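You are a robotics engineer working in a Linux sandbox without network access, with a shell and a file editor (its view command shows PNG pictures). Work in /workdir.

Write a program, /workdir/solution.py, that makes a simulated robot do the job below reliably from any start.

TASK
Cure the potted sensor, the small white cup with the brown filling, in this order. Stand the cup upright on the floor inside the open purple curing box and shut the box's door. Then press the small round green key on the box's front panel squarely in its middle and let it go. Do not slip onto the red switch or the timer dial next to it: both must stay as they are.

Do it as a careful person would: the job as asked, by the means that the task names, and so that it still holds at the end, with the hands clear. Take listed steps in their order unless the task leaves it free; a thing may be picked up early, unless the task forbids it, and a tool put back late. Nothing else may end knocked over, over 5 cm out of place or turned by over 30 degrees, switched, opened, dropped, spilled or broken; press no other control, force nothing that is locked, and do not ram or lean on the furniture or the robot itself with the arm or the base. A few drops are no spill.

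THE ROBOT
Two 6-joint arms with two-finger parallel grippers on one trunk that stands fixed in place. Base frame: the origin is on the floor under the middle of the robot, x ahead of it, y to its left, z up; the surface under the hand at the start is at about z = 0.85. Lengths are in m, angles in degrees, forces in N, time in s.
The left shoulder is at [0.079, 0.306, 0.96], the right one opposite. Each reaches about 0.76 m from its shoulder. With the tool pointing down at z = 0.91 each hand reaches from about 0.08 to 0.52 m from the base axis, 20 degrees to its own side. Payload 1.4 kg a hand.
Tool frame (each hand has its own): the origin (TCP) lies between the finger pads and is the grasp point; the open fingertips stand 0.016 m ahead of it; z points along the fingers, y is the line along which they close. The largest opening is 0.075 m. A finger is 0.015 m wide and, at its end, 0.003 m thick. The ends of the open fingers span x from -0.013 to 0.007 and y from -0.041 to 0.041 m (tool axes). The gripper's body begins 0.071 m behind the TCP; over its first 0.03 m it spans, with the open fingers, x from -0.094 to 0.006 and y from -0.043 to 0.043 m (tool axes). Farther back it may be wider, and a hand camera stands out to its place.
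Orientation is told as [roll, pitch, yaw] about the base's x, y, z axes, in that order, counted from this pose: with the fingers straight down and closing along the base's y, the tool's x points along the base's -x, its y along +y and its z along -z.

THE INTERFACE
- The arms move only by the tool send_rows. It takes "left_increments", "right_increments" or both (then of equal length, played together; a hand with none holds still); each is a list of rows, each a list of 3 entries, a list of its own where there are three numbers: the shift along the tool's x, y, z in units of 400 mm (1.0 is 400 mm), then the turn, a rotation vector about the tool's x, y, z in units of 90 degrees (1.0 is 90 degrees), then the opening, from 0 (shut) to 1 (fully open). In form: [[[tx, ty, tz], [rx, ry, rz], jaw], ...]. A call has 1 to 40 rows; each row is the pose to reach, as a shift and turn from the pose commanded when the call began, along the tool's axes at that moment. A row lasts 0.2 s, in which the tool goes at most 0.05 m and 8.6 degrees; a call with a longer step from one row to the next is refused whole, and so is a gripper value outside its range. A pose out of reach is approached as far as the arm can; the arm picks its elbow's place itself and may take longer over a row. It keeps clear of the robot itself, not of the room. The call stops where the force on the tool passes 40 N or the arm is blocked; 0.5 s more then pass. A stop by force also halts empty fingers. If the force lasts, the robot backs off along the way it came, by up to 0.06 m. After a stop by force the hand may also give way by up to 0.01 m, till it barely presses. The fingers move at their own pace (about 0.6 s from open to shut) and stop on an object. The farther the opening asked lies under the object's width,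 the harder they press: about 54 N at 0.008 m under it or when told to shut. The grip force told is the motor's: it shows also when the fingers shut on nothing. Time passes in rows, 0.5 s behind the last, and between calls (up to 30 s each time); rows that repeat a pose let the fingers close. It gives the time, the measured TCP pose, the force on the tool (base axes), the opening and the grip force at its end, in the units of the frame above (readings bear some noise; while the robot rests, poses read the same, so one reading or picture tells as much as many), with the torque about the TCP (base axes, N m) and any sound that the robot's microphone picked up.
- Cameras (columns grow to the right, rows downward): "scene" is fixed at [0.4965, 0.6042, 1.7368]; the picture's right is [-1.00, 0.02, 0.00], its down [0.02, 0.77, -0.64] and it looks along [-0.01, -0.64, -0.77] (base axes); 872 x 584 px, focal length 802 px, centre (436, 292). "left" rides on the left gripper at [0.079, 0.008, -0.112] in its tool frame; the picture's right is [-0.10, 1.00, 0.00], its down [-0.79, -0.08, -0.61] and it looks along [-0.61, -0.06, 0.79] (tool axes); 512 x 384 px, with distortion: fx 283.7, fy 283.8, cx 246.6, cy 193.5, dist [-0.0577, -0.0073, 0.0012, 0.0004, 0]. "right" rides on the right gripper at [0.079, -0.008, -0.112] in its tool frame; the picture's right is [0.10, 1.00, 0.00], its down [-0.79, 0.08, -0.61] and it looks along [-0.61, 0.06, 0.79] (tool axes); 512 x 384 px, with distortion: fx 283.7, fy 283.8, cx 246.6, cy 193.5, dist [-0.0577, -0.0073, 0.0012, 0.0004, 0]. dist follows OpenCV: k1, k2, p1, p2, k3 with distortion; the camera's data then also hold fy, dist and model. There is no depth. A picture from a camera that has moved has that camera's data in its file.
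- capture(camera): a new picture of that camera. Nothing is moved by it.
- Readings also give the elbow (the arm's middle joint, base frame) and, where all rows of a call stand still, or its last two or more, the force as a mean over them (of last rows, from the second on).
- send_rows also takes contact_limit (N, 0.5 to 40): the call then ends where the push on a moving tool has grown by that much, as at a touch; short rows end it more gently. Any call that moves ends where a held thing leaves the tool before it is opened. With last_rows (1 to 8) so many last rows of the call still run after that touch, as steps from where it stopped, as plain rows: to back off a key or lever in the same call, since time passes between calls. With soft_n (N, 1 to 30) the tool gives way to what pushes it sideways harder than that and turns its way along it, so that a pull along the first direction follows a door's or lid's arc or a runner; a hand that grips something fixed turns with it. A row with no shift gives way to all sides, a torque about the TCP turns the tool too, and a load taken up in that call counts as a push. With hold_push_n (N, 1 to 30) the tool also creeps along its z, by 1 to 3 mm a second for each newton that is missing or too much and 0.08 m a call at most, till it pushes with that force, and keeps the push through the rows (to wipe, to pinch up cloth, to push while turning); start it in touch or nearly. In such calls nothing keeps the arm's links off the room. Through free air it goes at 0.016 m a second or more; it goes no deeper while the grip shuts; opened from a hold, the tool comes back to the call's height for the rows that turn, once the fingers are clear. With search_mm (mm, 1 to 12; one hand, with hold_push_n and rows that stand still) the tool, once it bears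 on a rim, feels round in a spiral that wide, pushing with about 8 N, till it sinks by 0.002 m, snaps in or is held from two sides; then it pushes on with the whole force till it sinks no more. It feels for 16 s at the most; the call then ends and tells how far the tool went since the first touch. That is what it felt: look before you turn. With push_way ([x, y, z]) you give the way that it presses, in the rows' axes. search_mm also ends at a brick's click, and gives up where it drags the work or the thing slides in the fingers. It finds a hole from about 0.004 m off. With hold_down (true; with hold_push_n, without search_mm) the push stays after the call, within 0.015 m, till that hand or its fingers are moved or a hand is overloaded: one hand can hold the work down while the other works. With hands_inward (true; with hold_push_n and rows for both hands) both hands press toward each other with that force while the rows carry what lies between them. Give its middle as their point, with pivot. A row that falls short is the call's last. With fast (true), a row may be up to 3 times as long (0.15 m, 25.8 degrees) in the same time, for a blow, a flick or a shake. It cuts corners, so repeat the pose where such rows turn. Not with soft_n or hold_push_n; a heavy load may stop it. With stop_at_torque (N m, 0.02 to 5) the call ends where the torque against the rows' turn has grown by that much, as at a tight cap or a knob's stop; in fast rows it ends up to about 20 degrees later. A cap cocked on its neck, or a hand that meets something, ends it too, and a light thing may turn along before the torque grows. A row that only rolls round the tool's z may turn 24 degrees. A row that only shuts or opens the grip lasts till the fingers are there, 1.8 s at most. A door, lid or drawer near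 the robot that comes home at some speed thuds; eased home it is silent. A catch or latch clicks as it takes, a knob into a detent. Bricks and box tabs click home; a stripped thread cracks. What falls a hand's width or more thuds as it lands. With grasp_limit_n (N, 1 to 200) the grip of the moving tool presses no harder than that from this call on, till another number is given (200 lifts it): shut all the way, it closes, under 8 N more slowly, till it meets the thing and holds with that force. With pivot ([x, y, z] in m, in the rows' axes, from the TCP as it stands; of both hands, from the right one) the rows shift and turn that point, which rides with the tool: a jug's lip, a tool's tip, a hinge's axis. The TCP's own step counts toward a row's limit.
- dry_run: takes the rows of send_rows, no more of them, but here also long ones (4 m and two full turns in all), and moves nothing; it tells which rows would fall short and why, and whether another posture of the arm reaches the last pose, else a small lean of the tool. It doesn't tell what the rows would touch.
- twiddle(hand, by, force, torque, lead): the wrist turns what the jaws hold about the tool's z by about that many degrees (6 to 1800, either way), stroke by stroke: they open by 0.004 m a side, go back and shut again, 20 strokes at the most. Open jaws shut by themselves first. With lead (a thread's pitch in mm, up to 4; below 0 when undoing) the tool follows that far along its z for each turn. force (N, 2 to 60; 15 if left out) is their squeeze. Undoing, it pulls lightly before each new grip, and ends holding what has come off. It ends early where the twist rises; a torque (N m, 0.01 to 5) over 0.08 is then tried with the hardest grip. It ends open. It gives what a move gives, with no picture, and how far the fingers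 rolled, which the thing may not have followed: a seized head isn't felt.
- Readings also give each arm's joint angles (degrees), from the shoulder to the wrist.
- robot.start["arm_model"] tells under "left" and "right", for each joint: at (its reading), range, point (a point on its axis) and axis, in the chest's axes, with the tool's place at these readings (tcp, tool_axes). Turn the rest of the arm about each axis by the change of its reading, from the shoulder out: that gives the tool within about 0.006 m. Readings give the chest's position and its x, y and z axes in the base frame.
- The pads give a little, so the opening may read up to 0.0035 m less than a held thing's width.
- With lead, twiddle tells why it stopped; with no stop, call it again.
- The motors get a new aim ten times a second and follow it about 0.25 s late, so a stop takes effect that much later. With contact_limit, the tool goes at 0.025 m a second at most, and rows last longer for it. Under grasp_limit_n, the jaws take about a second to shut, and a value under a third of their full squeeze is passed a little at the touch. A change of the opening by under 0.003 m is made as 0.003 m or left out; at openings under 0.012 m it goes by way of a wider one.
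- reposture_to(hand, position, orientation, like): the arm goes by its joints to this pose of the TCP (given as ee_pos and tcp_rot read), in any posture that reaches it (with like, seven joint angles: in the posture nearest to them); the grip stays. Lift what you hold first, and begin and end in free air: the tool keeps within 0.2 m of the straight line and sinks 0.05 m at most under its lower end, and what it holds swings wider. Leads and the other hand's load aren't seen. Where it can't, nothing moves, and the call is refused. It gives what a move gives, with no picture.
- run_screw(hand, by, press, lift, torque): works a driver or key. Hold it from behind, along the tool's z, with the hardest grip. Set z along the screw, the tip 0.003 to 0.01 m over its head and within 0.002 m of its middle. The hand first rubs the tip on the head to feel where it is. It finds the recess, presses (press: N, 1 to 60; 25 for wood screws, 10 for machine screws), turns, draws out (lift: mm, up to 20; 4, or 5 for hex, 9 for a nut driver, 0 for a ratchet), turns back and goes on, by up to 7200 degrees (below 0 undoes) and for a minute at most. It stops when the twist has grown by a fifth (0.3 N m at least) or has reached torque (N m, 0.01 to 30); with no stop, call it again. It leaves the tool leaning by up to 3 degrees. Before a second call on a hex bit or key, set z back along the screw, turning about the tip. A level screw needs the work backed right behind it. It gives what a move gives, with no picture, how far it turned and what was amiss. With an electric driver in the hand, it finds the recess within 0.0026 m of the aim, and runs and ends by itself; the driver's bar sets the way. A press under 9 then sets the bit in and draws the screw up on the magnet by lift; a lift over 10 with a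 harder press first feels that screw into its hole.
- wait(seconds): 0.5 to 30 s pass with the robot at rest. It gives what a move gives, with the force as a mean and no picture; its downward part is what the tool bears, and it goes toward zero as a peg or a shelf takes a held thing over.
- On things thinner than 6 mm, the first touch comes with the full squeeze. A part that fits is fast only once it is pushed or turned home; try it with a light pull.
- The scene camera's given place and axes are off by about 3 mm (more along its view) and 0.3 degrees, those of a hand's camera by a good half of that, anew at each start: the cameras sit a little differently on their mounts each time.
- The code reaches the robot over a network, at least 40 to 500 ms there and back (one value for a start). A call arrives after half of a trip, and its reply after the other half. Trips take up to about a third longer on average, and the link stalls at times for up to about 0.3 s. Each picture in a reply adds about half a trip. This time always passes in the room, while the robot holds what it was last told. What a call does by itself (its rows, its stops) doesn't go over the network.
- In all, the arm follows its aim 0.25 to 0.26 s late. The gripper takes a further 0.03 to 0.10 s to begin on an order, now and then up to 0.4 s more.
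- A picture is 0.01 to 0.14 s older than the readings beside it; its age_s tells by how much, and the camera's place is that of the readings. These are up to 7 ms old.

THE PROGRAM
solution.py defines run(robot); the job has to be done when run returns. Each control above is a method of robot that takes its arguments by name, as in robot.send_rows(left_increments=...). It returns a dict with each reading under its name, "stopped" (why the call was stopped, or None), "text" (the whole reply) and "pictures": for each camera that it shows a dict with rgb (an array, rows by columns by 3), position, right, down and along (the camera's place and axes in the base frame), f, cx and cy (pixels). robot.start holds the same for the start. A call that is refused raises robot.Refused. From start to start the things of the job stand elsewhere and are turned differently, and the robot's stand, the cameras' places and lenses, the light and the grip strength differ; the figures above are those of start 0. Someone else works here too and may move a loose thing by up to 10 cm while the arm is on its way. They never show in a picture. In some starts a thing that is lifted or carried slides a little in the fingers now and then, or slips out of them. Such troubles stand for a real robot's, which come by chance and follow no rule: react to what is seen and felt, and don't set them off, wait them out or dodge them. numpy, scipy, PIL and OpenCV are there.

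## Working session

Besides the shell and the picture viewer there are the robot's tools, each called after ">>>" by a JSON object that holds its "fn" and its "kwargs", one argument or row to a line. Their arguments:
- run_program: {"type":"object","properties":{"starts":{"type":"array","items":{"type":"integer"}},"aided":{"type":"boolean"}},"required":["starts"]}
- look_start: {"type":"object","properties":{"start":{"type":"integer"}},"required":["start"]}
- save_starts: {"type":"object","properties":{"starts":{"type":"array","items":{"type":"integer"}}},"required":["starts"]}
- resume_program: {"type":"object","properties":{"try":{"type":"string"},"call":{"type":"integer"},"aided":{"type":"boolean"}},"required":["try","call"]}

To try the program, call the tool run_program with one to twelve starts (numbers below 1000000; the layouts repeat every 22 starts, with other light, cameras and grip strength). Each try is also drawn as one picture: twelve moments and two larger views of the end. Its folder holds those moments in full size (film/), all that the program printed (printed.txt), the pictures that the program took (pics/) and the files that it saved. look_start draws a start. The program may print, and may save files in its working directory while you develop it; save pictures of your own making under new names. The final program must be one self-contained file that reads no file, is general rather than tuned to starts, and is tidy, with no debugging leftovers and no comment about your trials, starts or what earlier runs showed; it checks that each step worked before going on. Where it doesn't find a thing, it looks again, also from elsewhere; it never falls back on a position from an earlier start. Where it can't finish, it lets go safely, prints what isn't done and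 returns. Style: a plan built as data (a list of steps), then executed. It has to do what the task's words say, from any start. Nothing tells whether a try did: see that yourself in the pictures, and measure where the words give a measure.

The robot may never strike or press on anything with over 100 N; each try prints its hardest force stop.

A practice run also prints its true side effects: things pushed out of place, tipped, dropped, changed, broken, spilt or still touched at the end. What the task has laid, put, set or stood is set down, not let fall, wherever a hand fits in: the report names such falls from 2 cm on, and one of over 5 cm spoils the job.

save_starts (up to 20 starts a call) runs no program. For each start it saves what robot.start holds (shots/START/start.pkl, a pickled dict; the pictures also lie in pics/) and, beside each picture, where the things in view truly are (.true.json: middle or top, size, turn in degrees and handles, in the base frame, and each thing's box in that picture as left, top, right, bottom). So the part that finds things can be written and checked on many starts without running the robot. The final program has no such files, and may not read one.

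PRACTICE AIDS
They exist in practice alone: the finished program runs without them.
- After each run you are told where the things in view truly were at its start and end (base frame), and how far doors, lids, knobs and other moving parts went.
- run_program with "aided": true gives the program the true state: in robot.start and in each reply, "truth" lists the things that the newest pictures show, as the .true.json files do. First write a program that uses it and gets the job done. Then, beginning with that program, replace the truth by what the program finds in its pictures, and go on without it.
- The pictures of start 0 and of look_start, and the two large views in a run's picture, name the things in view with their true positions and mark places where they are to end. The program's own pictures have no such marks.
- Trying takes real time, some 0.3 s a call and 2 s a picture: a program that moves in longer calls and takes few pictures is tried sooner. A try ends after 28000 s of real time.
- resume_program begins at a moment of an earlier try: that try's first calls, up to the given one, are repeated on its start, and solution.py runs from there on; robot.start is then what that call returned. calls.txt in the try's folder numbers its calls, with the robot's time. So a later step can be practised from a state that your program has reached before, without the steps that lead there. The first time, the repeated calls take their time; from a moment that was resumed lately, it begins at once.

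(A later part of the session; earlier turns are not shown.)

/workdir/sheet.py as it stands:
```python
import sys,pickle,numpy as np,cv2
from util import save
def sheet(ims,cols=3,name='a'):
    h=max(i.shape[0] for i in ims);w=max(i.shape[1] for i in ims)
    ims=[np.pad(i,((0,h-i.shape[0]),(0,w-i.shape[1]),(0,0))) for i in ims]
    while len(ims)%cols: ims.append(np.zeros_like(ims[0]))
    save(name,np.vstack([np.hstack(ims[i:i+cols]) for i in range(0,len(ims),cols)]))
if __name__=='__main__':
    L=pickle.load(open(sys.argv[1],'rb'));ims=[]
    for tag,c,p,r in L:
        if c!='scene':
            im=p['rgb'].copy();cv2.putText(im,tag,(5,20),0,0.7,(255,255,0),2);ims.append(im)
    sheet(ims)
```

```bash
cd /workdir && cat src/d_job.py
```

```text
# --------------------------------------------------------------------------------------- job

OPEN = 0.075
GRIP_DEPTH = 0.007                                     # of the tool under the cup's rim
STEEP, FLAT = 45.0, 31.0                               # dips of the fingers: to fetch, and to load
LANE = -0.088                                          # x of the free strip of bench along the box
CARRY, HOVER = 0.026, 0.011                            # of the cup's foot over bench and box floor
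ON_FLOOR, DEEP_ENOUGH = 0.046, 0.06                    # least x of the cup: to stand, and to stay
PUSH_HEIGHT = 0.218                                    # on the door's frame, above its handle
SIGHTINGS = [(0.075, 0.095, 60), (0.12, 0.11, 52), (0.16, 0.13, 48),   # back, up and dip from the cup
             (0.2, 0.14, 46), (0.25, 0.16, 46), (0.32, 0.17, 44)]

Loading = namedtuple("Loading", "arm x y yaw dip")


class Job:
    def __init__(self, robot):
        self.robot = robot
        self.arms = [Arm(robot, "right"), Arm(robot, "left")]
        self.box = self.loading = None
        self.cup, self.seen = None, False              # its last known pose; whether it was seen there
        self.latched = self.started = False

    # Looking

    def scene(self):
        return View(self.robot.capture(camera="scene")["pictures"]["scene"])

    def outlooks(self):
        """Pictures of the bench from more and more places."""
        yield self.scene()
        self.rest_arms()
        yield self.scene()
        for arm in self.arms:
            for heading in (25, -10, -35):
                self.travel(arm, arm.tucked(heading * arm.outward, 0.32, 1.15, 56))
                view = arm.view()
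                arm.hide_hand(view)
                yield view
            self.travel(arm, arm.tucked(70 * arm.outward))
            yield self.scene()

    def look(self, arm, wide=False):
        """A picture from the hand; the box in it tells where the hand truly is."""
        view = arm.view()
        arm.hide_hand(view)
        outline = BoxOutline(self.box, arm.tool.p)
        if wide:
            fit = outline.fit(view, [0.012] * 3 + [4] * 3 + [2], (8, 5, 3, 2, 2),
                              (55, [-5, 0, 5], [0.94, 1, 1.06]))
        else:
            fit = outline.fit(view, [0.003] * 3 + [0.8] * 3 + [0.7], (6, 4, 3, 2, 2), (14, [0], [1]))
        view.placed = fit.count > (110 if wide else 50) and fit.share > 0.5
        if view.placed:
            correction = self.box.pose.times(fit.found.pose.inverse())
            arm.learn(correction.times(arm.tool))
            view.camera = correction.times(view.camera)
        return view

    def take_bearings(self, arm):
        """Measure an arm against the whole front of the box."""
        for back, height in ((-0.15, 0.13), (-0.19, 0.17)):
            spot = self.box.pose.outer([back, -0.22, height])
            self.travel(arm, self.clearest(arm, [Pose(spot, aim(arm.heading(spot) + swing, 42))
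                                                 for swing in (0, -10, 10, -20, 20)]))
            if self.look(arm, wide=True).placed and self.look(arm).placed:
                return
        raise Trouble(f"the {arm.side} camera does not find the box")

    def in_box(self, point):
        x, y, z = self.box.pose.inner(point)
        return SILL < x < 0.24 and -0.25 < y < 0 and z > CUP_HEIGHT + FLOOR / 2

    def on_bench(self, point):
        x, y, z = self.box.pose.inner(point)
        return -0.3 < x < 0.25 and -0.85 < y < 0.2 and (x < 0 or y < -0.36) and z < CUP_HEIGHT + FLOOR / 2

    def standing(self, point):
        """The pose of a cup that stands under this point, on the bench or in the box."""
        x, y, _ = self.box.pose.inner(point)
        return Pose(self.box.pose.outer([x, y, CUP_HEIGHT + FLOOR * self.in_box(point)]), np.eye(3))

    def cup_in(self, view, slack, tilt):
        return find_cup(view, lambda rim: self.on_bench(rim) or self.in_box(rim), slack, tilt)

    def search_cup(self):
        for view in self.outlooks():
            from_hand = view.distortion.any()
            cup = self.cup_in(view, 0.025, 3) if from_hand else self.cup_in(view, 0.008, 0.3)
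            if cup:
                return self.standing(view.on_plane(view.project(cup.p), self.standing(cup.p).p)[0])
        raise Trouble("no upright cup is to be seen")

    def measure_door(self):
        view = self.scene()
        fit = refit_box(view, Box(self.box.pose, door_angle(view, self.box)), [0.01] * 3 + [0.3] * 3 + [5])
        self.box = Box(self.box.pose, max(fit.found.door, 0.0))

    # Moving

    def cup_blocks(self):
        if self.cup is None:
            return []
        hull = self.box.pose.inner(cup_hull(self.cup))
        return [(hull.min(0), hull.max(0))]

    def clearest(self, arm, poses, enough=0.025):
        """Of the poses, the first with enough room round the arm, else the one with the most."""
        room = [min(arm.clearance(pose, self.box, arm.opening), enough) for pose in poses]
        if max(room) < 0.003:
            raise Trouble(f"the {arm.side} arm can't get there")
        return poses[int(np.argmax(room))]

    def room_along(self, arm, poses, opening, others=()):
        way = [step for start, end in zip(poses, poses[1:]) for step in start.towards(end, 0.02, 6)]
        return min(arm.clearance(pose, self.box, opening, others) for pose in way)

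    def free_way(self, arm, goal):
        """The poses to pass on the shortest way that leaves room round the arm."""
        start, opening, cups = arm.tool, arm.opening, self.cup_blocks()
        leave, come = ([[], [pose.shifted(-0.07 * pose.R[:, 2])], [pose.shifted(0.08 * UP)],
                        [arm.tucked(arm.heading(pose.p))]] for pose in (start, goal))
        ways = sorted((first + last for first in leave for last in come), key=lambda way: np.linalg.norm(
            np.diff([pose.p for pose in [start, *way, goal]], axis=0), axis=1).sum())
        wanted = min(0.03, *(0.8 * arm.clearance(pose, self.box, opening, cups) for pose in (start, goal)))
        room = []
        for way in ways:
            room.append(self.room_along(arm, [start, *way, goal], opening, cups))
            if room[-1] >= max(wanted, -0.01):
                break
        if max(room) < max(min(0.002, wanted), -0.01):
            raise Trouble(f"there is no free way for the {arm.side} arm")
        return ways[int(np.argmax(room))]

    def travel(self, arm, goal, within=0.01):
        """Move the empty hand to a pose, straight or round what stands in the way."""
        for pose in self.free_way(arm, goal) if self.box else []:
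            arm.go(pose)
        arm.go(goal, within=within)

    def rest_arms(self, busy=None):
        for arm in self.arms:
            if arm is not busy and not arm.rests:
                self.travel(arm, arm.rest)

    def ready_to_grasp(self, arm):
        self.rest_arms(arm)
        arm.set_jaw(1.0)
        if not arm.flaws.any():
            self.take_bearings(arm)

    def way_out(self, tool):
        """The poses by which the open hand leaves the cup, and the box if it is in there."""
        back = tool.shifted(-0.035 * tool.R[:, 2])
        x, y, _ = self.box.pose.inner(back.p)
        if x > -0.04 and -0.25 < y < 0:
            return [back, back.shifted(-(x + 0.07) * self.box.pose.R[:, 0])]
        return [back, tool.shifted(-0.06 * tool.R[:, 2])]

    def back_out(self, arm):
        for pose in self.way_out(arm.tool):
            arm.go(pose, 0.012)

    # Handling the cup

    def grasp(self, arm, yaw, dip):
        """Line the hand up with the cup, close in to this attitude, and grip."""
        self.ready_to_grasp(arm)
        self.seen = False
        for _ in range(3):
            self.travel(arm, self.clearest(arm, [Pose(self.cup.p - back * level(yaw) + 0.06 * UP, aim(yaw, STEEP))
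                                                 for back in (0.035, 0.055, 0.075)], 0.015), within=0.003)
            fit = fit_cup(self.look(arm), self.cup, 0.015, 2)
            if fit.share < 0.7 or fit.count < 40:
                raise Trouble("the cup is not in front of the hand")
            self.cup = fit.found
            if abs(arm.tool.inner(self.cup.p)[1]) < 0.005:
                break
        arm.go(Pose(self.cup.p - GRIP_DEPTH * UP, aim(yaw, dip)), step=0.012, within=0.003)
        arm.held = arm.tool.inverse().times(self.cup)
        arm.set_jaw(0.0)
        self.check_grip(arm)

    def check_grip(self, arm):
        if not arm.grips_cup:
            raise Trouble("the cup is not in the hand")

    def watch_cup(self, arm):
        """See how the cup sits in the fingers now."""
        view = self.look(arm)
        view.hidden[:] = 0
        held, arm.held = arm.held, None
        arm.hide_hand(view)
        fit = fit_cup(view, arm.tool.times(held), 0.008, 4)
        arm.held = arm.tool.inverse().times(fit.found) if fit.share > 0.7 and fit.count > 20 else held

    def holding(self, arm, x, y, z, axes):
        """The tool's pose that has the held cup's foot at x, y of the box, and its lowest point at z."""
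        cup = Pose(np.zeros(3), axes).times(arm.held)
        foot = cup.outer([0, 0, -CUP_HEIGHT])
        return Pose(self.box.pose.outer([x, y, z]) - [foot[0], foot[1], cup_hull(cup)[:, 2].min()], axes)

    def carry(self, arm, x, y, z, axes, step=0.02, within=0.004):
        arm.go(self.holding(arm, x, y, z, axes), step, within)
        self.check_grip(arm)
        self.watch_cup(arm)

    def set_down(self, arm, x, y, z, axes):
        arm.go(self.holding(arm, x, y, z + 0.004, axes), 0.006, within=0.003)
        arm.go(self.holding(arm, x, y, z - 0.003, axes), 0.004, touching=True)
        self.let_go(arm)

    def let_go(self, arm):
        self.cup, arm.held = self.standing(arm.tool.outer(arm.held.p)), None
        arm.set_jaw(1.0)
        self.back_out(arm)

    def plan_loading(self, arms):
        """The arm, place and attitude that leave the widest margins, to the box and to its doorway."""
        def margin(loading, whole):
            arm, x, y, yaw, dip = loading
            start, end, down = (Pose(self.box.pose.outer([depth, y, FLOOR + lift + CUP_HEIGHT - GRIP_DEPTH]),
                                     aim(yaw, dip)) for depth, lift in ((LANE, HOVER), (x, HOVER), (x, 0)))
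            least = min(0.45 * (x - ON_FLOOR), (arm.joints_for(end)[2] - 10) / 1000, 0.002 * 2 ** ((dip - 18) / 3))
            if whole:
                return min(least, self.room_along(arm, [start, end], 0.06),
                           self.room_along(arm, [down, *self.way_out(down)], OPEN))
            if least < 0.006:
                return least
            return min(least, arm.clearance(end, self.box, 0.06), arm.clearance(down, self.box, OPEN))

        options = [Loading(arm, x, y, arm.heading(self.box.pose.outer([x, y, 0])) + swing, dip)
                   for arm, x, y, swing, dip in product(arms, np.arange(0.052, 0.081, 0.004),
                                                        np.arange(-0.19, -0.125, 0.01), range(-15, 16, 5), (27, 24, 21))]
        options = sorted(options, key=lambda loading: -margin(loading, False))[:30]
        best = max(options, key=lambda loading: margin(loading, True))
        if margin(best, True) < 0.002:
            raise Trouble("no arm can carry the cup into the box")
        return best

    def plan_grasp(self):
        """The arm and yaw that leave the most room at the cup."""
        if self.cup_at_door():
            return self.loading.arm, self.loading.yaw
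        options = [(arm, arm.heading(self.cup.p) + swing)
                   for arm in self.arms for swing in (0, 10, -10, 20, -20, 30, -30, 45, -45, 60, -60)]
        room = [min(arm.clearance(Pose(self.cup.p - GRIP_DEPTH * UP, aim(yaw, STEEP)), self.box, OPEN), 0.02)
                for arm, yaw in options]
        if max(room) < 0.005:
            raise Trouble("the cup stands where no hand fits round it")
        return options[int(np.argmax(room))]

    def recover(self):
        """After trouble: put down what is held, and draw the hands back into free air."""
        for arm in self.arms:
            arm.get_in_step()
            if arm.held and arm.grips_cup:
                x, y, z = self.box.pose.inner(arm.tool.times(arm.held).outer([0, 0, -CUP_HEIGHT]))
                inside = x > SILL + CUP_FOOT and -0.25 < y < 0
                if not inside and y > -0.42:
                    x = LANE
                    self.carry(arm, x, y, z, arm.tool.R)
                self.set_down(arm, x, y, FLOOR * inside, arm.tool.R)
            elif arm.held:
                self.let_go(arm)
            elif self.box and arm.clearance(arm.tool, self.box, arm.opening, self.cup_blocks()) < 0.02:
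                self.back_out(arm)
        if self.box:
            self.measure_door()

    # The steps, and their checks

    def survey(self):
        for arm in self.arms:
            if arm.jaw:
                arm.set_jaw(0.0)
                arm.go(arm.tool.shifted(0.1 * UP))
                arm.place_lens()
        self.box = next(filter(None, map(find_box, self.outlooks())), None)
        if self.box is None:
            raise Trouble("the box is not to be seen")
        self.rest_arms()
        for arm in self.arms:
            arm.get_in_step()
        self.box = find_box(self.scene()) or self.box
        self.loading = self.plan_loading(self.arms)

    def box_found(self):
        return self.loading is not None

    def sight_cup(self):
        """Look into the cup from close above, where it was last known or where a search shows it."""
        self.seen = False
        self.cup = expected = self.cup or self.search_cup()
        try:
            arm, yaw = self.plan_grasp()
            self.ready_to_grasp(arm)
            self.travel(arm, self.clearest(arm, [Pose(expected.p - back * level(yaw) + up * UP, aim(yaw, dip))
                                                 for back, up, dip in SIGHTINGS]))
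        finally:
            self.cup = None
        view = self.look(arm)
        self.cup = self.cup_in(view, 0.02, 2)
        if self.cup is None and self.in_box(expected.p):      # the filling hardly shows in there
            fit = fit_cup(view, expected, 0.02, 2)
            self.cup = fit.found if fit.share > 0.6 and fit.count > 50 else None
        self.seen = self.cup is not None and np.linalg.norm(self.cup.p - expected.p) < 0.035

    def cup_seen(self):
        return self.seen and lean(self.cup) < 12

    def fetch_cup(self):
        arm, yaw = self.plan_grasp()
        self.grasp(arm, yaw, STEEP)
        (x, y, _), axes = self.box.pose.inner(self.cup.p), aim(yaw, STEEP)
        self.carry(arm, x, y, CARRY, axes, 0.01)
        self.carry(arm, LANE, np.clip(y, -0.42, -0.1), CARRY, axes)
        y = self.loading.y
        axes = aim(0.6 * arm.heading(self.box.pose.outer([LANE, y, 0])) + 0.4 * self.box.yaw, STEEP)
        self.carry(arm, LANE, y, CARRY, axes)
        self.set_down(arm, LANE, y, 0.0, axes)

    def cup_at_door(self):
        spot = self.box.pose.inner(self.cup.p)
        return self.in_box(self.cup.p) or np.linalg.norm(spot[:2] - [LANE, self.loading.y]) < 0.025

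    def load_cup(self):
        arm, x, y, yaw, dip = self.loading = self.plan_loading([self.loading.arm])
        height = FLOOR + HOVER
        self.grasp(arm, yaw, FLAT)
        self.carry(arm, LANE, y, height, aim(yaw, dip), 0.012)
        self.carry(arm, -0.02, y, height, aim(yaw, dip), within=0.002)
        axes = self.clearest(arm, [self.holding(arm, x, y, height, aim(yaw, dip - less)) for less in (0, 2, 4, 6)],
                             0.009).R
        self.carry(arm, x, y, height, axes, 0.012, within=0.003)
        self.set_down(arm, x, y, FLOOR, axes)

    def cup_in_box(self):
        return self.in_box(self.cup.p)

    def nudge_cup(self):
        """Slide the cup farther in, with the shut fingertips low on its wall."""
        def behind(gap):
            return Pose(wall - gap * level(yaw) - axes @ FINGERTIP, axes)

        arm, _, _, yaw, dip = self.loading
        axes, push = aim(yaw, dip), DEEP_ENOUGH + 0.018 - self.box.pose.inner(self.cup.p)[0]
        wall = self.standing(self.cup.p).outer([0, 0, -0.6 * CUP_HEIGHT]) - CUP_BORE * level(yaw)
        arm.set_jaw(0.0)
        self.travel(arm, behind(0.045))
        self.look(arm)
        arm.go(behind(0.008), 0.012, within=0.002)
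        self.cup, self.seen = self.cup.shifted(push * level(yaw)), False
        arm.go(behind(-push), 0.005, touching=True)
        arm.go(behind(0.06), 0.012)

    def cup_well_inside(self):
        return self.box.pose.inner(self.cup.p)[0] > DEEP_ENOUGH

    def door_stroke(self, arm, blend, dip, reach):
        """The poses in which this arm's fingertips push the door as far as they can, by door angle."""
        stroke = {}
        for angle in np.r_[np.arange(self.box.door + 9, 4, -3), 3]:
            door = Box(self.box.pose, angle).door_pose
            spot, inward = door.outer([0, -reach, PUSH_HEIGHT]), door.R[:, 0]
            axes = aim((1 - blend) * arm.heading(spot) + blend * (self.box.yaw - angle), dip)
            pose = Pose(spot - axes @ FINGERTIP, axes)
            if arm.clearance(pose.shifted(-0.012 * inward), Box(self.box.pose, min(angle, self.box.door)), 0.0) < 0.007:
                break
            stroke[angle] = pose
        return stroke

    def push_until_click(self, arm, pose, way, step, most, hardest):
        """Push on from a pose, step by step, till one step past a click or till it gets too hard."""
        start = arm.force
        for depth in np.arange(step, most, step):
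            clicked = arm.clicked
            arm.follow([pose.shifted(depth * way)], touching=True)
            if clicked or (start - arm.force) @ way > hardest:
                break

    def shut_door(self):
        """Push the door shut, or as far as one arm can."""
        styles = product((0.205, 0.228), (8, -6), (0.4, 0.55, 0.3), self.arms)
        arm, stroke = max(((arm, self.door_stroke(arm, blend, dip, reach)) for reach, dip, blend, arm in styles),
                          key=lambda option: len(option[1]))
        if len(stroke) < 3:
            raise Trouble("no arm reaches the door")
        poses, angle = list(stroke.values()), min(stroke)
        inward = Box(self.box.pose, angle).door_pose.R[:, 0]
        self.rest_arms(arm)
        arm.set_jaw(0.0)
        self.travel(arm, poses[0].shifted(-0.03 * poses[0].R[:, 2]))
        self.look(arm, wide=True)
        arm.go(poses[0], within=0.004)
        arm.clicked = False
        try:
            arm.follow(poses[1:], touching=True)
            if angle < 4:
                self.push_until_click(arm, poses[-1], inward, 0.003, 0.04, 30)
        finally:
            self.latched |= arm.clicked
        arm.go(arm.tool.shifted(-0.025 * inward - 0.04 * arm.tool.R[:, 2]), 0.015)
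        self.box = Box(self.box.pose, angle)
        self.rest_arms()
        self.measure_door()

    def door_shut(self):
        return self.box.door < (5 if self.latched else 1.5)

    def press_key(self):
        def poised(gap):
            return Pose(key - gap * inward - axes @ FINGERTIP, axes)

        self.box = Box(self.box.pose, 0.0)
        key, inward, axes = self.box.pose.outer(KEY), self.box.pose.R[:, 0], aim(self.box.yaw, 8, -90)
        arm = max(self.arms, key=lambda arm: min(arm.clearance(poised(0.02), self.box, 0.0), 0.008))
        self.rest_arms(arm)
        arm.set_jaw(0.0)
        self.travel(arm, poised(0.09).shifted(0.03 * UP))
        if not self.look(arm, wide=True).placed:
            raise Trouble("the panel is not to be seen")
        arm.go(poised(0.04), within=0.004)
        view = self.look(arm)
        key, display = find_key(view, self.box), read_display(view, self.box)
        if key is None:
            raise Trouble("the green key is not to be seen")
        for gap in (0.02, 0.009, 0.007, 0.005):
            arm.go(poised(gap), 0.008, within=0.001)
            view = self.look(arm)
            aside = np.linalg.norm(np.cross(arm.tool.outer(FINGERTIP) - key, inward))
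            if gap < 0.01 and view.placed and aside < 0.0015:
                break
        if aside > 0.003 or not view.placed:
            raise Trouble("the fingertips are not lined up with the key")
        arm.clicked = False
        try:
            self.push_until_click(arm, poised(0.003), inward, 0.002, 0.03, 25)
        finally:
            self.started = arm.clicked
        arm.go(poised(0.04), 0.015)
        self.started |= np.nanmean(np.abs(read_display(self.look(arm), self.box) - display)) > 0.12

    def cure_started(self):
        return self.started

    def hands_clear(self):
        return all(arm.rests for arm in self.arms)

    def attempt(self, action):
        """Carry out an action, and tell whether it went without trouble."""
        try:
            action(self)
        except (Trouble, self.robot.Refused) as trouble:
            print("Trouble:", trouble)
            return False
        return True


Step = namedtuple("Step", "what do done tries")

PLAN = [
    Step("find the curing box", Job.survey, Job.box_found, 2),
    Step("see where the cup stands", Job.sight_cup, Job.cup_seen, 30),
    Step("bring the cup in front of the box", Job.fetch_cup, Job.cup_at_door, 8),
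    Step("stand the cup in the box", Job.load_cup, Job.cup_in_box, 8),
    Step("have the cup well clear of the doorway", Job.nudge_cup, Job.cup_well_inside, 3),
    Step("shut the door", Job.shut_door, Job.door_shut, 5),
    Step("press the start key", Job.press_key, Job.cure_started, 3),
    Step("take the hands away", Job.rest_arms, Job.hands_clear, 3),
]


def run(robot):
    """Work on the first step whose check fails, till all hold or that step has had its tries."""
    job, tries = Job(robot), Counter()
    while pending := list(dropwhile(lambda step: step.done(job), PLAN)):
        step = pending[0]
        if tries[step] == step.tries:
            job.attempt(Job.recover)
            job.attempt(Job.rest_arms)
            print("Not done:", "; ".join(step.what for step in pending))
            return
        tries[step] += 1
        if not job.attempt(step.do):
            job.attempt(Job.recover)
    print("The cup is in the shut box, and the start key was pressed.")
```

```bash
cd /workdir && cat t8.py; ls; ls runs | tail -30; cat acc.py; cat ov.py
```

```text
from util import *
from vis import *
import json,cv2,glob
np.set_printoptions(precision=3,suppress=True,linewidth=150)
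s,T=load(7);R,o=boxframe(T)
class Fake: start=s
j=Job(Fake())
f=sorted(glob.glob('runs/010_start7/pics/*scene.png'))[-1];p=json.load(open(f[:-3]+'json'));p['rgb']=cv2.imread(f)[:,:,::-1]
j.box=find_box(View(p));print(j.box.pose.p,j.box.yaw,j.box.door,o)
try: print(j.plan_loading(j.arms))
except Trouble as e: print(e)
acc.py
ba.py
ba2.py
dims.pkl
e1.py
e2.py
e3.py
explib.py
hb.py
held.pkl
kin.py
mk.sh
o1.txt
o2.txt
ov.py
pics
rep.py
runs
sheet.py
shots
solution.py
src
src_v1
start0
t1.py
t10.py
t11.py
t12.py
t2.py
t3.py
t4.py
t5.py
t6.py
t7.py
t8.py
t9.py
t_scene.py
tri.py
util.py
v
vis.py
003_start6
004_start13
005_start13
006_start12
006_start19
007_start13
008_start0
008_start17
008_start21
008_start5
008_start8
008_start9
009_start0
009_start1
009_start14
009_start15
009_start3
009_start5
010_start10
010_start2
010_start3
010_start31
010_start4
010_start7
011_start11
011_start16
011_start3
011_start7
import sys,re,glob,numpy as np
np.set_printoptions(precision=0,suppress=True)
def vec(s): return np.array(s.split(),float)
for d in sorted(sum([glob.glob('runs/%03d_*'%int(a)) for a in sys.argv[1:]],[])):
    out=[];true=None;box=''
    for l in open(d+'/log.txt'):
        m=re.search(r'TRUE cup \[(.*?)\]',l)
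        if m: true=vec(m[1])
        m=re.search(r'fit (\d+)  Box (\d+) (\S+) shift \[(.*?)\] rot \[(.*?)\]',l)
        if m: box='%s/%s s%.0f r%.1f'%(m[2],m[3],np.linalg.norm(vec(m[4])),np.linalg.norm(vec(m[5])))
        m=re.search(r'fit (\d+)  Cup (\d+) (\S+) at \[(.*?)\]',l)
        if m and float(m[3])>0.5 and true is not None: out.append('%s: %s c%s %s'%(m[1],box,m[3],vec(m[4])-true))
        if 'flaws' in l: fl=l.strip()
    print(d,'final',true,fl);print('  '+'\n  '.join(out))
import sys,glob,cv2
from sheet import sheet
# usage: ov.py RUN START:n,n,... [START:n,...]
ims=[]
for a in sys.argv[2:]:
    st,_,ns=a.partition(':');d='runs/%03d_start%s'%(int(sys.argv[1]),st)
    fs=sorted(glob.glob(d+'/o*.jpg'))
    if ns: fs=[f for f in fs if int(f[-7:-4]) in map(int,ns.split(','))]
    ims+=[cv2.imread(f)[:,:,::-1] for f in fs]
if len(ims)>6: ims=[cv2.resize(i,None,fx=.75,fy=.75,interpolation=cv2.INTER_AREA) for i in ims]
sheet(ims,4 if len(ims)>6 else min(3,len(ims)),'a')
```

```bash
cd /workdir && cat runs/011_start16/log.txt | cut -c1-190 | sed -n 1,200p
```

```text
survey t=0
  r - 4 to [ 399.  -299.6  984.1] err [-1.4  0.7 -1.1] 0.4 F [-9.  -0.3 -3.6] o 0.8 bend 60 
     TRUE cup [ -52.  -393.    45.5] tilt 0 door 90.0
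  fit 1  Fin 71 0.86 shift [-0.2 -0.4 -0.4] doubt [0.9 0.1 1.5]
  l - 4 to [397.5 303.  985.5] err [-2.3  0.6 -2.5] 0.6 F [-7.4 -0.4 -3.4] o 0.8 bend 60 
     TRUE cup [ -52.  -393.    45.5] tilt 0 door 90.0
  fit 2  Fin 61 0.73 shift [ 1.1  0.6 -0.2] doubt [0.9 0.1 1.5]
     TRUE cup [ -52.  -393.    45.5] tilt 0 door 90.0
  fit 3 scene Box 632 0.70 p [625.9 157.4 847.6] yaw 0.2 door 90.2
  fit 3 scene Box 633 0.70 p [625.9 157.4 847.6] yaw 0.2 door 90.2
  fit 3 scene Box 632 0.70 p [625.9 157.4 847.6] yaw 0.2 door 90.2
  fit 3 scene Box 638 0.71 p [626.  157.1 848.2] yaw 0.2 door 90.2
  r - 9 to [-411.8 -609.8  200. ] err [ 0.2 -0.9  2.3] 0.4 F [ 3.9 -0.2  4.2] o 0.8 bend 95 
  l - 9 to [-409.2  301.3  200. ] err [-0.1 -0.8  2.5] 0.3 F [1.3 0.5 1.3] o 0.8 bend 95 
     TRUE cup [ -52.  -393.    45.5] tilt 0 door 90.0
  fit 4 scene Box 672 0.74 p [626.  157.5 847.6] yaw 0.1 door 90.2
  fit 4 scene Box 673 0.74 p [626.  157.5 847.6] yaw 0.1 door 90.2
  fit 4 scene Box 675 0.75 p [626.  157.5 847.6] yaw 0.1 door 90.2
  fit 4 scene Box 678 0.75 p [626.1 157.1 848.2] yaw 0.1 door 90.1
plan_loading t=24
   -> right [0.068, -0.16, 9.998, 27.0]
sight_cup t=24
search_cup t=24
     TRUE cup [ -52.  -393.    45.5] tilt 0 door 90.0
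  fit 5 scene Cup 102 0.98 at [ -51.6 -393.7   43.9] moved [ 0.1  1.3 -1.1] lean 0.0 doubt [0.3 2.3 4.8 0.3 0.3]
take_bearings t=30
  r - 16 to [-150. -220.  130.] err [0.9 1.8 1.4] 0.2 F [-6.4 -4.8 -0.8] o 75.0 bend 86 
     TRUE cup [ -52.  -393.    45.5] tilt 0 door 90.0
  fit 6  Box 369 0.95 shift [ -6.1  -2.  -11.4] rot [-3.2  2.3 -1. ] door 90.1 doubt [0.3 0.4 0.3 0.1 0.1 0.1 0.3]
     flaws [ 0.4 -0.6  0.2  2.8 -2.2 -0.2  1.4  5.7  1.5] tool [-155.2 -220.1  120. ]
     TRUE cup [ -52.  -393.    45.5] tilt 0 door 90.0
  fit 7  Box 364 0.94 shift [ 0.1  0.  -0. ] rot [-0.  0. -0.] door 90.1 doubt [0.3 0.4 0.3 0.1 0.1 0.1 0.2]
     flaws [ 0.4 -0.6  0.2  2.8 -2.2 -0.2  1.7  5.8  1.6] tool [-155.1 -220.1  120. ]
  r - 7 to [-123.4 -415.8  140. ] err [-1.1 -0.6 -2. ] 0.3 F [-3.8  0.7 -1.4] o 75.0 bend 67 
     TRUE cup [ -52.  -393.    45.5] tilt 0 door 90.0
  fit 8  Box 381 0.95 shift [0.6 1.4 1.6] rot [ 0.8 -0.1  0.3] door 90.2 doubt [0.7 0.3 0.9 0.1 0.2 0.1 0.6]
     flaws [ 0.4 -0.5  0.1  2.9 -1.3 -0.1  2.3  5.1  2. ] tool [-124.  -415.   139.6]
  fit 8  Cup 104 0.98 at [ -53.2 -393.9   44.6] moved [ 0.7  0.1 -0.4] lean 0.2 doubt [1.2 0.5 1.1 0.7 0.7]
fetch_cup t=36
grasp t=36
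  r - 3 to [ -86.8 -403.9  104.6] err [ 0.2 -2.5 -3.1] 0.3 F [3.6 1.4 1.5] o 75.0 bend 86 
  r - 1 to [ -86.8 -403.9  104.6] err [-1.1  0.6 -0.7] 0.4 F [-0.6 -0.6 -3.4] o 75.0 bend 86 
     TRUE cup [ -49.  -455.    45.5] tilt 0 door 90.0
  fit 9  Box 408 0.96 shift [-0.1 -1.6 -1.2] rot [-0.   0.3 -0.3] door 90.3 doubt [0.6 0.2 0.5 0.1 0.2 0.1 0.7]
     flaws [ 0.3 -0.6  0.1  3.  -1.4 -0.   2.7  4.7  2. ] tool [ -88.  -404.9  102.8]
  fit 9  Cup 20 0.19 at [ -62.4 -377.4   60. ] moved [-9.2 16.5 15.4] lean 0.5 doubt [3.6 1.3 1.7 1.1 1.2]
TROUBLE the cup is not in front of the hand
recover t=38
measure_door t=38
     TRUE cup [ -49.  -455.    45.5] tilt 0 door 90.0
  fit 10 scene Box 651 0.76 p [625.6 158.1 847.9] yaw 0.2 door 89.9
sight_cup t=38
  r - 3 to [-125.1 -415.4  139.6] err [1.  0.3 0.6] 0.6 F [-3.9  0.3 -2.6] o 75.0 bend 69 
     TRUE cup [ -49.  -455.    45.5] tilt 0 door 90.0
  fit 11  Box 392 0.97 shift [0.3 0.  0.6] rot [ 0.1 -0.3  0.1] door 90.0 doubt [0.7 0.3 0.9 0.1 0.2 0.1 0.6]
     flaws [ 0.2 -0.6  0.1  2.8 -1.3 -0.1  2.1  4.4  1.8] tool [-123.8 -415.1  140.8]
  fit 11  Cup 99 0.93 at [ -49.6 -455.4   43.8] moved [ 2.1  0.7 -1.2] lean 0.4 doubt [1.2 0.3 1.  0.7 0.7]
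sight_cup t=41
  r - 3 to [-124.6 -455.3  138.8] err [-2.   1.4 -0. ] 0.7 F [ 0.2  0.8 -0.9] o 75.0 bend 69 
     TRUE cup [ -49.  -455.    45.5] tilt 0 door 90.0
  fit 12  Box 311 0.96 shift [-1.3  4.2  0.9] rot [0.  0.1 0.2] door 89.9 doubt [0.5 0.5 0.7 0.1 0.2 0.1 0.7]
     flaws [ 0.5 -0.4  0.1  3.  -1.3  0.   1.7  6.2  2.1] tool [-127.9 -449.7  139.8]
  fit 12  Cup 101 0.95 at [ -51.6 -455.    44.9] moved [ 0.3  0.1 -0.1] lean 0.7 doubt [1.3 0.3 1.2 0.7 0.7]
fetch_cup t=42
grasp t=42
  r - 3 to [ -86.6 -455.   104.9] err [-0.6  2.   1.6] 0.5 F [5.8 0.7 2.1] o 75.0 bend 87 
     TRUE cup [ -49.  -455.    45.5] tilt 0 door 90.0
  fit 13  Box 329 0.98 shift [ 0.3 -0.5 -1.1] rot [-0.1  0.1 -0. ] door 89.9 doubt [0.4 0.3 0.5 0.1 0.1 0.1 0.7]
     flaws [ 0.5 -0.5  0.1  3.1 -1.4 -0.   2.2  6.2  2. ] tool [ -86.9 -453.4  105.4]
  fit 13  Cup 95 0.90 at [ -52.2 -455.6   45.7] moved [-0.6 -0.5  0.7] lean 1.3 doubt [0.8 0.2 0.5 0.5 0.5]
  r - 7 to [ -52.2 -455.6   38.7] err [ 4.  -2.1  2.6] 0.6 F [-6.   0.3  0. ] o 75.0 bend 85 
  r - 1 to [ -52.2 -455.6   38.7] err [ 0.6 -0.2 -1.3] 0.2 F [ 4.9 -0.6 -1.7] o 75.0 bend 86 
  r - 3 to [ -50.5 -455.7   63.4] err [-4.8 -1.5 -5.3] 1.4 F [-4.7  0.  -3. ] o 56.3 bend 83 
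  r - 1 to [ -50.5 -455.7   63.4] err [-3.6  0.8 -3.1] 1.0 F [ 2.2 -0.4 -2. ] o 56.3 bend 83 
  r - 1 to [ -50.5 -455.7   63.4] err [0.7 1.2 1.4] 0.4 F [ 1.4 -0.6 -2.5] o 56.3 bend 83 
watch_cup t=53
     TRUE cup [ -47.  -455.    72.5] tilt 1 door 90.0
  fit 14  Box 162 0.88 shift [ 1.5 -2.  -0.6] rot [0.  0.3 0. ] door 89.9 doubt [1.2 0.5 0.9 0.3 0.3 0.3 0.7]
     flaws [ 0.4 -0.6  0.   3.3 -1.3 -0.1  4.2  5.3  2.3] tool [ -48.3 -456.6   64.1]
  fit 14  Cup 31 0.89 at [ -50.4 -455.8   74.3] moved [-1.5  0.6  1.9] lean 1.5 doubt [0.8 0.7 0.5 1.1 0.9]
   held [-5.8  0.8 -8.6] lean 1.5
  r - 3 to [ -87.  -421.3   61.5] err [-1.6  0.2 -1.8] 0.5 F [8.3 0.7 0.2] o 56.3 bend 94 
watch_cup t=54
     TRUE cup [ -87.  -420.    68.5] tilt 0 door 90.0
  fit 15  Box 208 0.94 shift [-0.6  0.5 -0.3] rot [ 0.1 -0.2 -0.3] door 89.9 doubt [0.9 0.7 0.5 0.1 0.2 0.1 0.7]
     flaws [ 0.4 -0.6  0.1  3.  -1.5  0.1  3.   5.9  1.8] tool [ -89.2 -420.6   59.3]
  fit 15  Cup 25 0.71 at [ -90.8 -420.1   69.1] moved [ 0.3 -0.3 -0.4] lean 1.4 doubt [1.  0.8 0.6 1.5 1.1]
   held [-5.7  0.5 -8.1] lean 1.4
  r - 13 to [ -86.9 -161.    61.9] err [-1.9 -1.  -2.2] 0.3 F [-9.1 -6.9 -2.1] o 56.3 bend 68 
watch_cup t=58
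     TRUE cup [ -87.  -163.    69.5] tilt 0 door 90.0
  fit 16  Box 204 0.89 shift [ 1.5 -1.9  0.5] rot [-0.5 -0.1  0.3] door 90.4 doubt [0.5 0.4 0.3 0.1 0.2 0.1 0.6]
     flaws [ 0.3 -0.6  0.1  3.2 -1.6 -0.5  4.   5.6  2.1] tool [ -87.4 -163.9   60.2]
  fit 16  Cup 35 1.00 at [ -88.6 -163.3   70.1] moved [0.5 0.6 0.1] lean 0.6 doubt [0.6 0.6 0.4 0.9 0.9]
   held [-6.3  0.9 -7.7] lean 0.6
set_down t=58
  r T 8 to [ -86.7 -160.7   32.2] err [ 2.  -0.   3.4] 0.6 F [-0.2  0.6  2.4] o 56.3 bend 71 
let_go t=60
  r - 3 to [-108.6 -169.1   58.4] err [3.3 0.8 4.2] 0.8 F [5.1 2.3 0.5] o 75.0 bend 77 
  r - 3 to [-125.5 -174.9   75.8] err [-2.2 -1.4 -1.4] 0.3 F [6.1 3.5 0.2] o 75.0 bend 81 
sight_cup t=64
  r - 3 to [-159.9 -173.   140. ] err [ 0.6 -0.3  0.2] 0.3 F [-6.4 -6.9 -3.6] o 75.0 bend 48 
     TRUE cup [ -83.  -160.    45.5] tilt 0 door 90.0
  fit 17  Box 345 0.91 shift [-1.9  2.3 -0.4] rot [-0.2 -0.6 -0.6] door 89.9 doubt [0.5 0.7 0.4 0.1 0.1 0.2 0.2]
     flaws [ 0.7 -0.6  0.1  2.8 -2.6  0.1  1.4  6.7  1.5] tool [-161.1 -171.   139.7]
  fit 17  Cup 100 0.94 at [ -84.2 -158.7   44.5] moved [ 1.1  0.4 -0.5] lean 0.3 doubt [1.2 0.4 1.1 0.7 0.7]
  fit 17  Cup 21 0.28 at [-157.3   41.    24.1] moved [  4.9  -1.2 -20.9] lean 0.2 doubt [3.5 5.1 4.4 1.1 1.6]
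load_cup t=66
plan_loading t=66
   -> right [0.072, -0.16, 9.861, 27.0]
grasp t=66
  r - 3 to [-118.7 -164.6  104.5] err [1.5 3.8 1.6] 0.7 F [6.  4.8 1.5] o 75.0 bend 67 
  r - 1 to [-118.7 -164.6  104.5] err [-4.9 -2.7 -3.3] 1.2 F [5.8 4.8 1.1] o 75.0 bend 68 
  r - 1 to [-118.7 -164.6  104.5] err [3.7 1.  3.4] 0.9 F [-1.5 -0.2  0.2] o 75.0 bend 67 
  r - 1 to [-118.7 -164.6  104.5] err [-0.5  1.9 -0.4] 0.2 F [4.7 1.6 2.5] o 75.0 bend 67 
     TRUE cup [ -83.  -160.    45.5] tilt 0 door 90.0
  fit 18  Box 278 0.89 shift [ 1.7 -1.1 -0.4] rot [-0.1  0.3  0.5] door 90.4 doubt [0.4 0.5 0.3 0.1 0.1 0.1 0.3]
     flaws [ 0.5 -0.7  0.1  3.  -2.  -0.3  3.3  6.2  1.7] tool [-117.4 -163.8  103.6]
  fit 18  Cup 96 0.91 at [ -82.9 -159.    44.6] moved [ 1.2 -0.3  0.2] lean 0.6 doubt [0.8 0.3 0.5 0.5 0.5]
  r - 7 to [ -82.9 -159.    37.6] err [0.8 0.4 0.8] 0.2 F [0.6 1.  2.4] o 75.0 bend 84 
  r - 5 to [ -89.9 -159.5   86.6] err [-2.3 -3.7 -9.2] 1.8 F [ 3.4  2.9 -1.9] o 56.7 bend 87 
  r - 1 to [ -89.9 -159.5   86.6] err [-1.6 -0.6 -1.5] 0.8 F [ 3.7  1.7 -3.4] o 56.7 bend 86 
watch_cup t=78
     TRUE cup [ -92.  -161.    90.5] tilt 4 door 90.0
  fit 19  Box 230 0.82 shift [ 0.9 -0.4 -2.7] rot [-0.   0.2  0. ] door 90.4 doubt [0.4 0.4 0.3 0.1 0.1 0.2 0.6]
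     flaws [ 0.4 -0.9  0.2  2.9 -1.9 -0.3  3.9  6.1  1.2] tool [ -90.6 -160.5   82.4]
  fit 19  Cup 31 1.00 at [ -93.9 -160.2   90. ] moved [-2.1  0.7  1.5] lean 3.4 doubt [1.6 0.6 0.6 0.9 1.7]
   held [-5.3  0.8 -6.3] lean 3.4
  r - 4 to [ -19.9 -160.8   85.1] err [-1.9 -0.6 -5.2] 0.8 F [-8.2 -4.7 -2.7] o 56.7 bend 68 
  r - 1 to [ -19.9 -160.8   85.1] err [1.5 0.5 3.3] 0.3 F [ 2.2  1.1 -1.7] o 56.7 bend 67 
  r - 1 to [ -19.9 -160.8   85.1] err [-0.  -0.1 -1.7] 0.1 F [ 5.5  3.7 -0.2] o 56.7 bend 68 
watch_cup t=81
     TRUE cup [ -22.  -159.    92.5] tilt 4 door 90.0
  fit 20  Box 242 0.83 shift [-1.8  1.5  0.9] rot [0.  0.  0.8] door 89.7 doubt [0.4 0.4 0.2 0.1 0.1 0.2 0.4]
     flaws [ 0.5 -0.8  0.2  2.9 -1.2 -0.6  3.2  5.2  1.3] tool [ -21.7 -159.4   84.3]
  fit 20  Cup 31 1.00 at [ -25.3 -159.8   91.7] moved [-0.3 -0.7 -0.2] lean 4.4 doubt [1.6 0.6 0.6 0.9 1.8]
   held [-4.9  0.2 -6.6] lean 4.4
  r - 8 to [  72.2 -160.3   85.4] err [-0.9  0.6 -1.8] 0.2 F [-15.1  -6.9  -2.4] o 56.7 bend 23 
watch_cup t=84
     TRUE cup [  64.  -161.    80.5] tilt 1 door 90.0
  fit 21  Box 0 0.00 shift [-0. -0.  0.] rot [0. 0. 0.] door 89.9 doubt [3.  3.  3.  0.8 0.8 0.8 0.7]
  fit 21  Cup 26 0.79 at [  72.7 -156.6   91. ] moved [ 4.9  3.5 -0.1] lean 4.3 doubt [2.  0.8 0.6 1.2 2. ]
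   held [-7.4  2.8 -1.7] lean 4.3
set_down t=84
  r T 4 to [  67.4 -163.8   71.4] err [-0.6  0.1  1.8] 0.3 F [12.   6.8  0.4] o 56.5 bend 32 
let_go t=85
  r - 3 to [  37.6 -168.7   89.1] err [ 0.9 -0.1  6. ] 0.5 F [8.  4.2 0.4] o 74.5 bend 47 
  r - 10 to [ -70.  -168.7   89.1] err [-0.5 -0.4  2.1] 0.4 F [7.7 4.5 0.2] o 74.5 bend 84 
sight_cup t=91
  r - 5 to [ -89.6 -187.7  210. ] err [ 2.  -0.7 -5.9] 0.7 F [-3.6 -2.3 -4.5] o 74.5 bend 22 
     TRUE cup [  64.  -162.    80.5] tilt 0 door 90.0
  fit 22  Box 406 0.80 shift [-3.3  0.7  0. ] rot [-0.3  0.  -0.5] door 91.4 doubt [0.3 0.3 0.3 0.1 0.1 0.1 0.3]
     flaws [ 0.7 -0.7  0.2  3.2 -1.9 -0.2  1.3  6.2  1.3] tool [ -90.9 -187.8  204.1]
  fit 22  Cup 82 0.77 at [  64.  -162.2   80. ] moved [-1.2 -0.1 -0. ] lean 0.4 doubt [2.2 0.6 1.4 0.9 0.9]
shut_door t=93
  r - 18 to [-411.6 -610.1  200. ] err [-0.8 -1.   0.2] 0.6 F [ 0.   3.2 -5.2] o 74.5 bend 96 
  l - 18 to [-231.6   66.5  226.9] err [ 0.2  0.1 -4.3] 0.5 F [-2.1  0.7  1.5] o 0.8 bend 122 
     TRUE cup [  64.  -162.    80.5] tilt 0 door 90.0
  fit 23  Box 246 0.94 shift [-13.3  18.8  -6.4] rot [-2.   1.3 -0.4] door 90.1 doubt [0.7 1.3 0.8 0.5 0.1 0.1 0.4]
     flaws [ 1.8  0.1  1.  -1.1 -2.6 -2.1 -8.5 14.5 -4.4] tool [-244.7   85.3  216.2]
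  l - 2 to [-212.5   43.7  222.7] err [-0.1  0.3  3.7] 0.9 F [-5.4  0.9 -2.3] o 0.8 bend 118 
     heard click call 73
  l T 32 to [ -25.2 -199.3  222.7] err [1.2 1.2 2.8] 0.1 F [-7.1  5.  -2.9] o 0.8 bend 56 CLICK
push_until_click t=110
  l T 1 to [ -22.2 -199.4  222.7] err [1.4 0.6 2.7] 0.3 F [-6.1  4.9 -2.5] o 0.8 bend 55 CLICK
  l - 5 to [ -82.9 -183.5  230.7] err [-0.6 -0.3 -9.2] 1.6 F [ 6.2 -6.3  1.9] o 0.8 bend 75 CLICK
  l - 20 to [-409.5  301.   200. ] err [0.2 3.9 0.6] 0.4 F [-0.3 -2.9 -4.9] o 0.8 bend 93 CLICK
measure_door t=117
     TRUE cup [  64.  -162.    80.5] tilt 0 door 0.0
  fit 24 scene Box 469 0.67 p [627.1 159.  846.3] yaw 0.1 door 2.7
press_key t=117
  r - 22 to [-111.8 -324.5   94.2] err [ 0.  -0.1  3.7] 1.0 F [-3.9 -1.6  3.5] o 0.0 bend 124 
  fit 25  Box 451 0.98 shift [ 3.6 -0.5  2.1] rot [ 0.3 -0.7  0.2] door 0.3 doubt [0.3 0.2 0.5 0.1 0.2 0.1 0.1]
     flaws [ 0.6 -0.8  0.   2.5 -1.5 -0.4  3.2  5.3  0.3] tool [-108.2 -325.   100.1]
  r - 2 to [ -61.8 -324.5   64.2] err [-0.3  2.1  0.8] 0.5 F [-5.2 -2.2  2.7] o 0.0 bend 113 
  fit 26  Box 319 0.95 shift [ 1.5 -0.1  0.8] rot [-0.   0.3 -0. ] door 0.2 doubt [0.4 0.2 0.4 0.1 0.2 0.1 0.2]
     flaws [ 0.5 -0.6 -0.1  3.  -1.5 -0.3  4.3  5.5  1.2] tool [ -60.6 -322.5   65.8]
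   key [  -6.  -326.8   62. ]
   display 0.06 0.407 
  r - 3 to [ -41.8 -324.3   64.2] err [-0.5  0.8  0. ] 0.3 F [-5.  -0.5  2.8] o 0.0 bend 109 
  fit 27  Box 285 0.95 shift [-0.5  1.   0.2] rot [-0.   0.1  0. ] door -0.1 doubt [0.4 0.2 0.4 0.1 0.2 0.1 0.2]
     flaws [ 0.6 -0.6 -0.1  3.1 -1.6 -0.3  4.1  6.   1.4] tool [ -42.8 -322.5   64.4]
  r - 2 to [ -30.8 -324.3   64.2] err [ 0.6 -0.4 -0.5] 0.3 F [-3.7 -0.8  2.6] o 0.0 bend 106 
  fit 28  Box 266 0.97 shift [ 0.4 -0.7 -0.1] rot [-0.  -0.  -0.1] door -0.2 doubt [0.4 0.2 0.4 0.1 0.2 0.1 0.2]
     flaws [ 0.5 -0.6 -0.1  3.1 -1.6 -0.3  4.3  5.8  1.4] tool [ -29.8 -325.4   63.6]
push_until_click t=133
  r T 1 to [ -22.8 -324.3   64.2] err [-0.6 -0.7 -0.6] 0.4 F [-5.1 -1.9  2.1] o 0.0 bend 104 
     heard click call 88
  r T 1 to [ -20.8 -324.3   64.2] err [-1.2 -1.  -0.1] 0.3 F [-5.3 -1.   1.6] o 0.0 bend 104 CLICK
  r T 1 to [ -18.8 -324.3   64.2] err [-2.3 -0.8 -1. ] 0.4 F [-10.2  -2.2   3.1] o 0.0 bend 104 CLICK
  r - 3 to [ -61.8 -324.3   64.2] err [-0.3  1.2 -1.5] 0.5 F [ 3.4  2.3 -2.2] o 0.0 bend 114 CLICK
  fit 29  Box 310 0.96 shift [ 0.4 -2.3 -0.5] rot [-0.   0.1 -0.1] door 0.2 doubt [0.4 0.2 0.4 0.1 0.2 0.1 0.2]
     flaws [ 0.4 -0.6 -0.1  3.1 -1.5 -0.3  4.5  4.8  1.4] tool [ -61.8 -325.4   62.1]
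   display 0.10 0.259 change 0.161
  r - 22 to [-411.6 -610.1  200. ] err [-0.1  1.1 -1.2] 0.8 F [-0.3  3.  -5.1] o 0.0 bend 96 CLICK
END clock 142 real 261 calls 92
```

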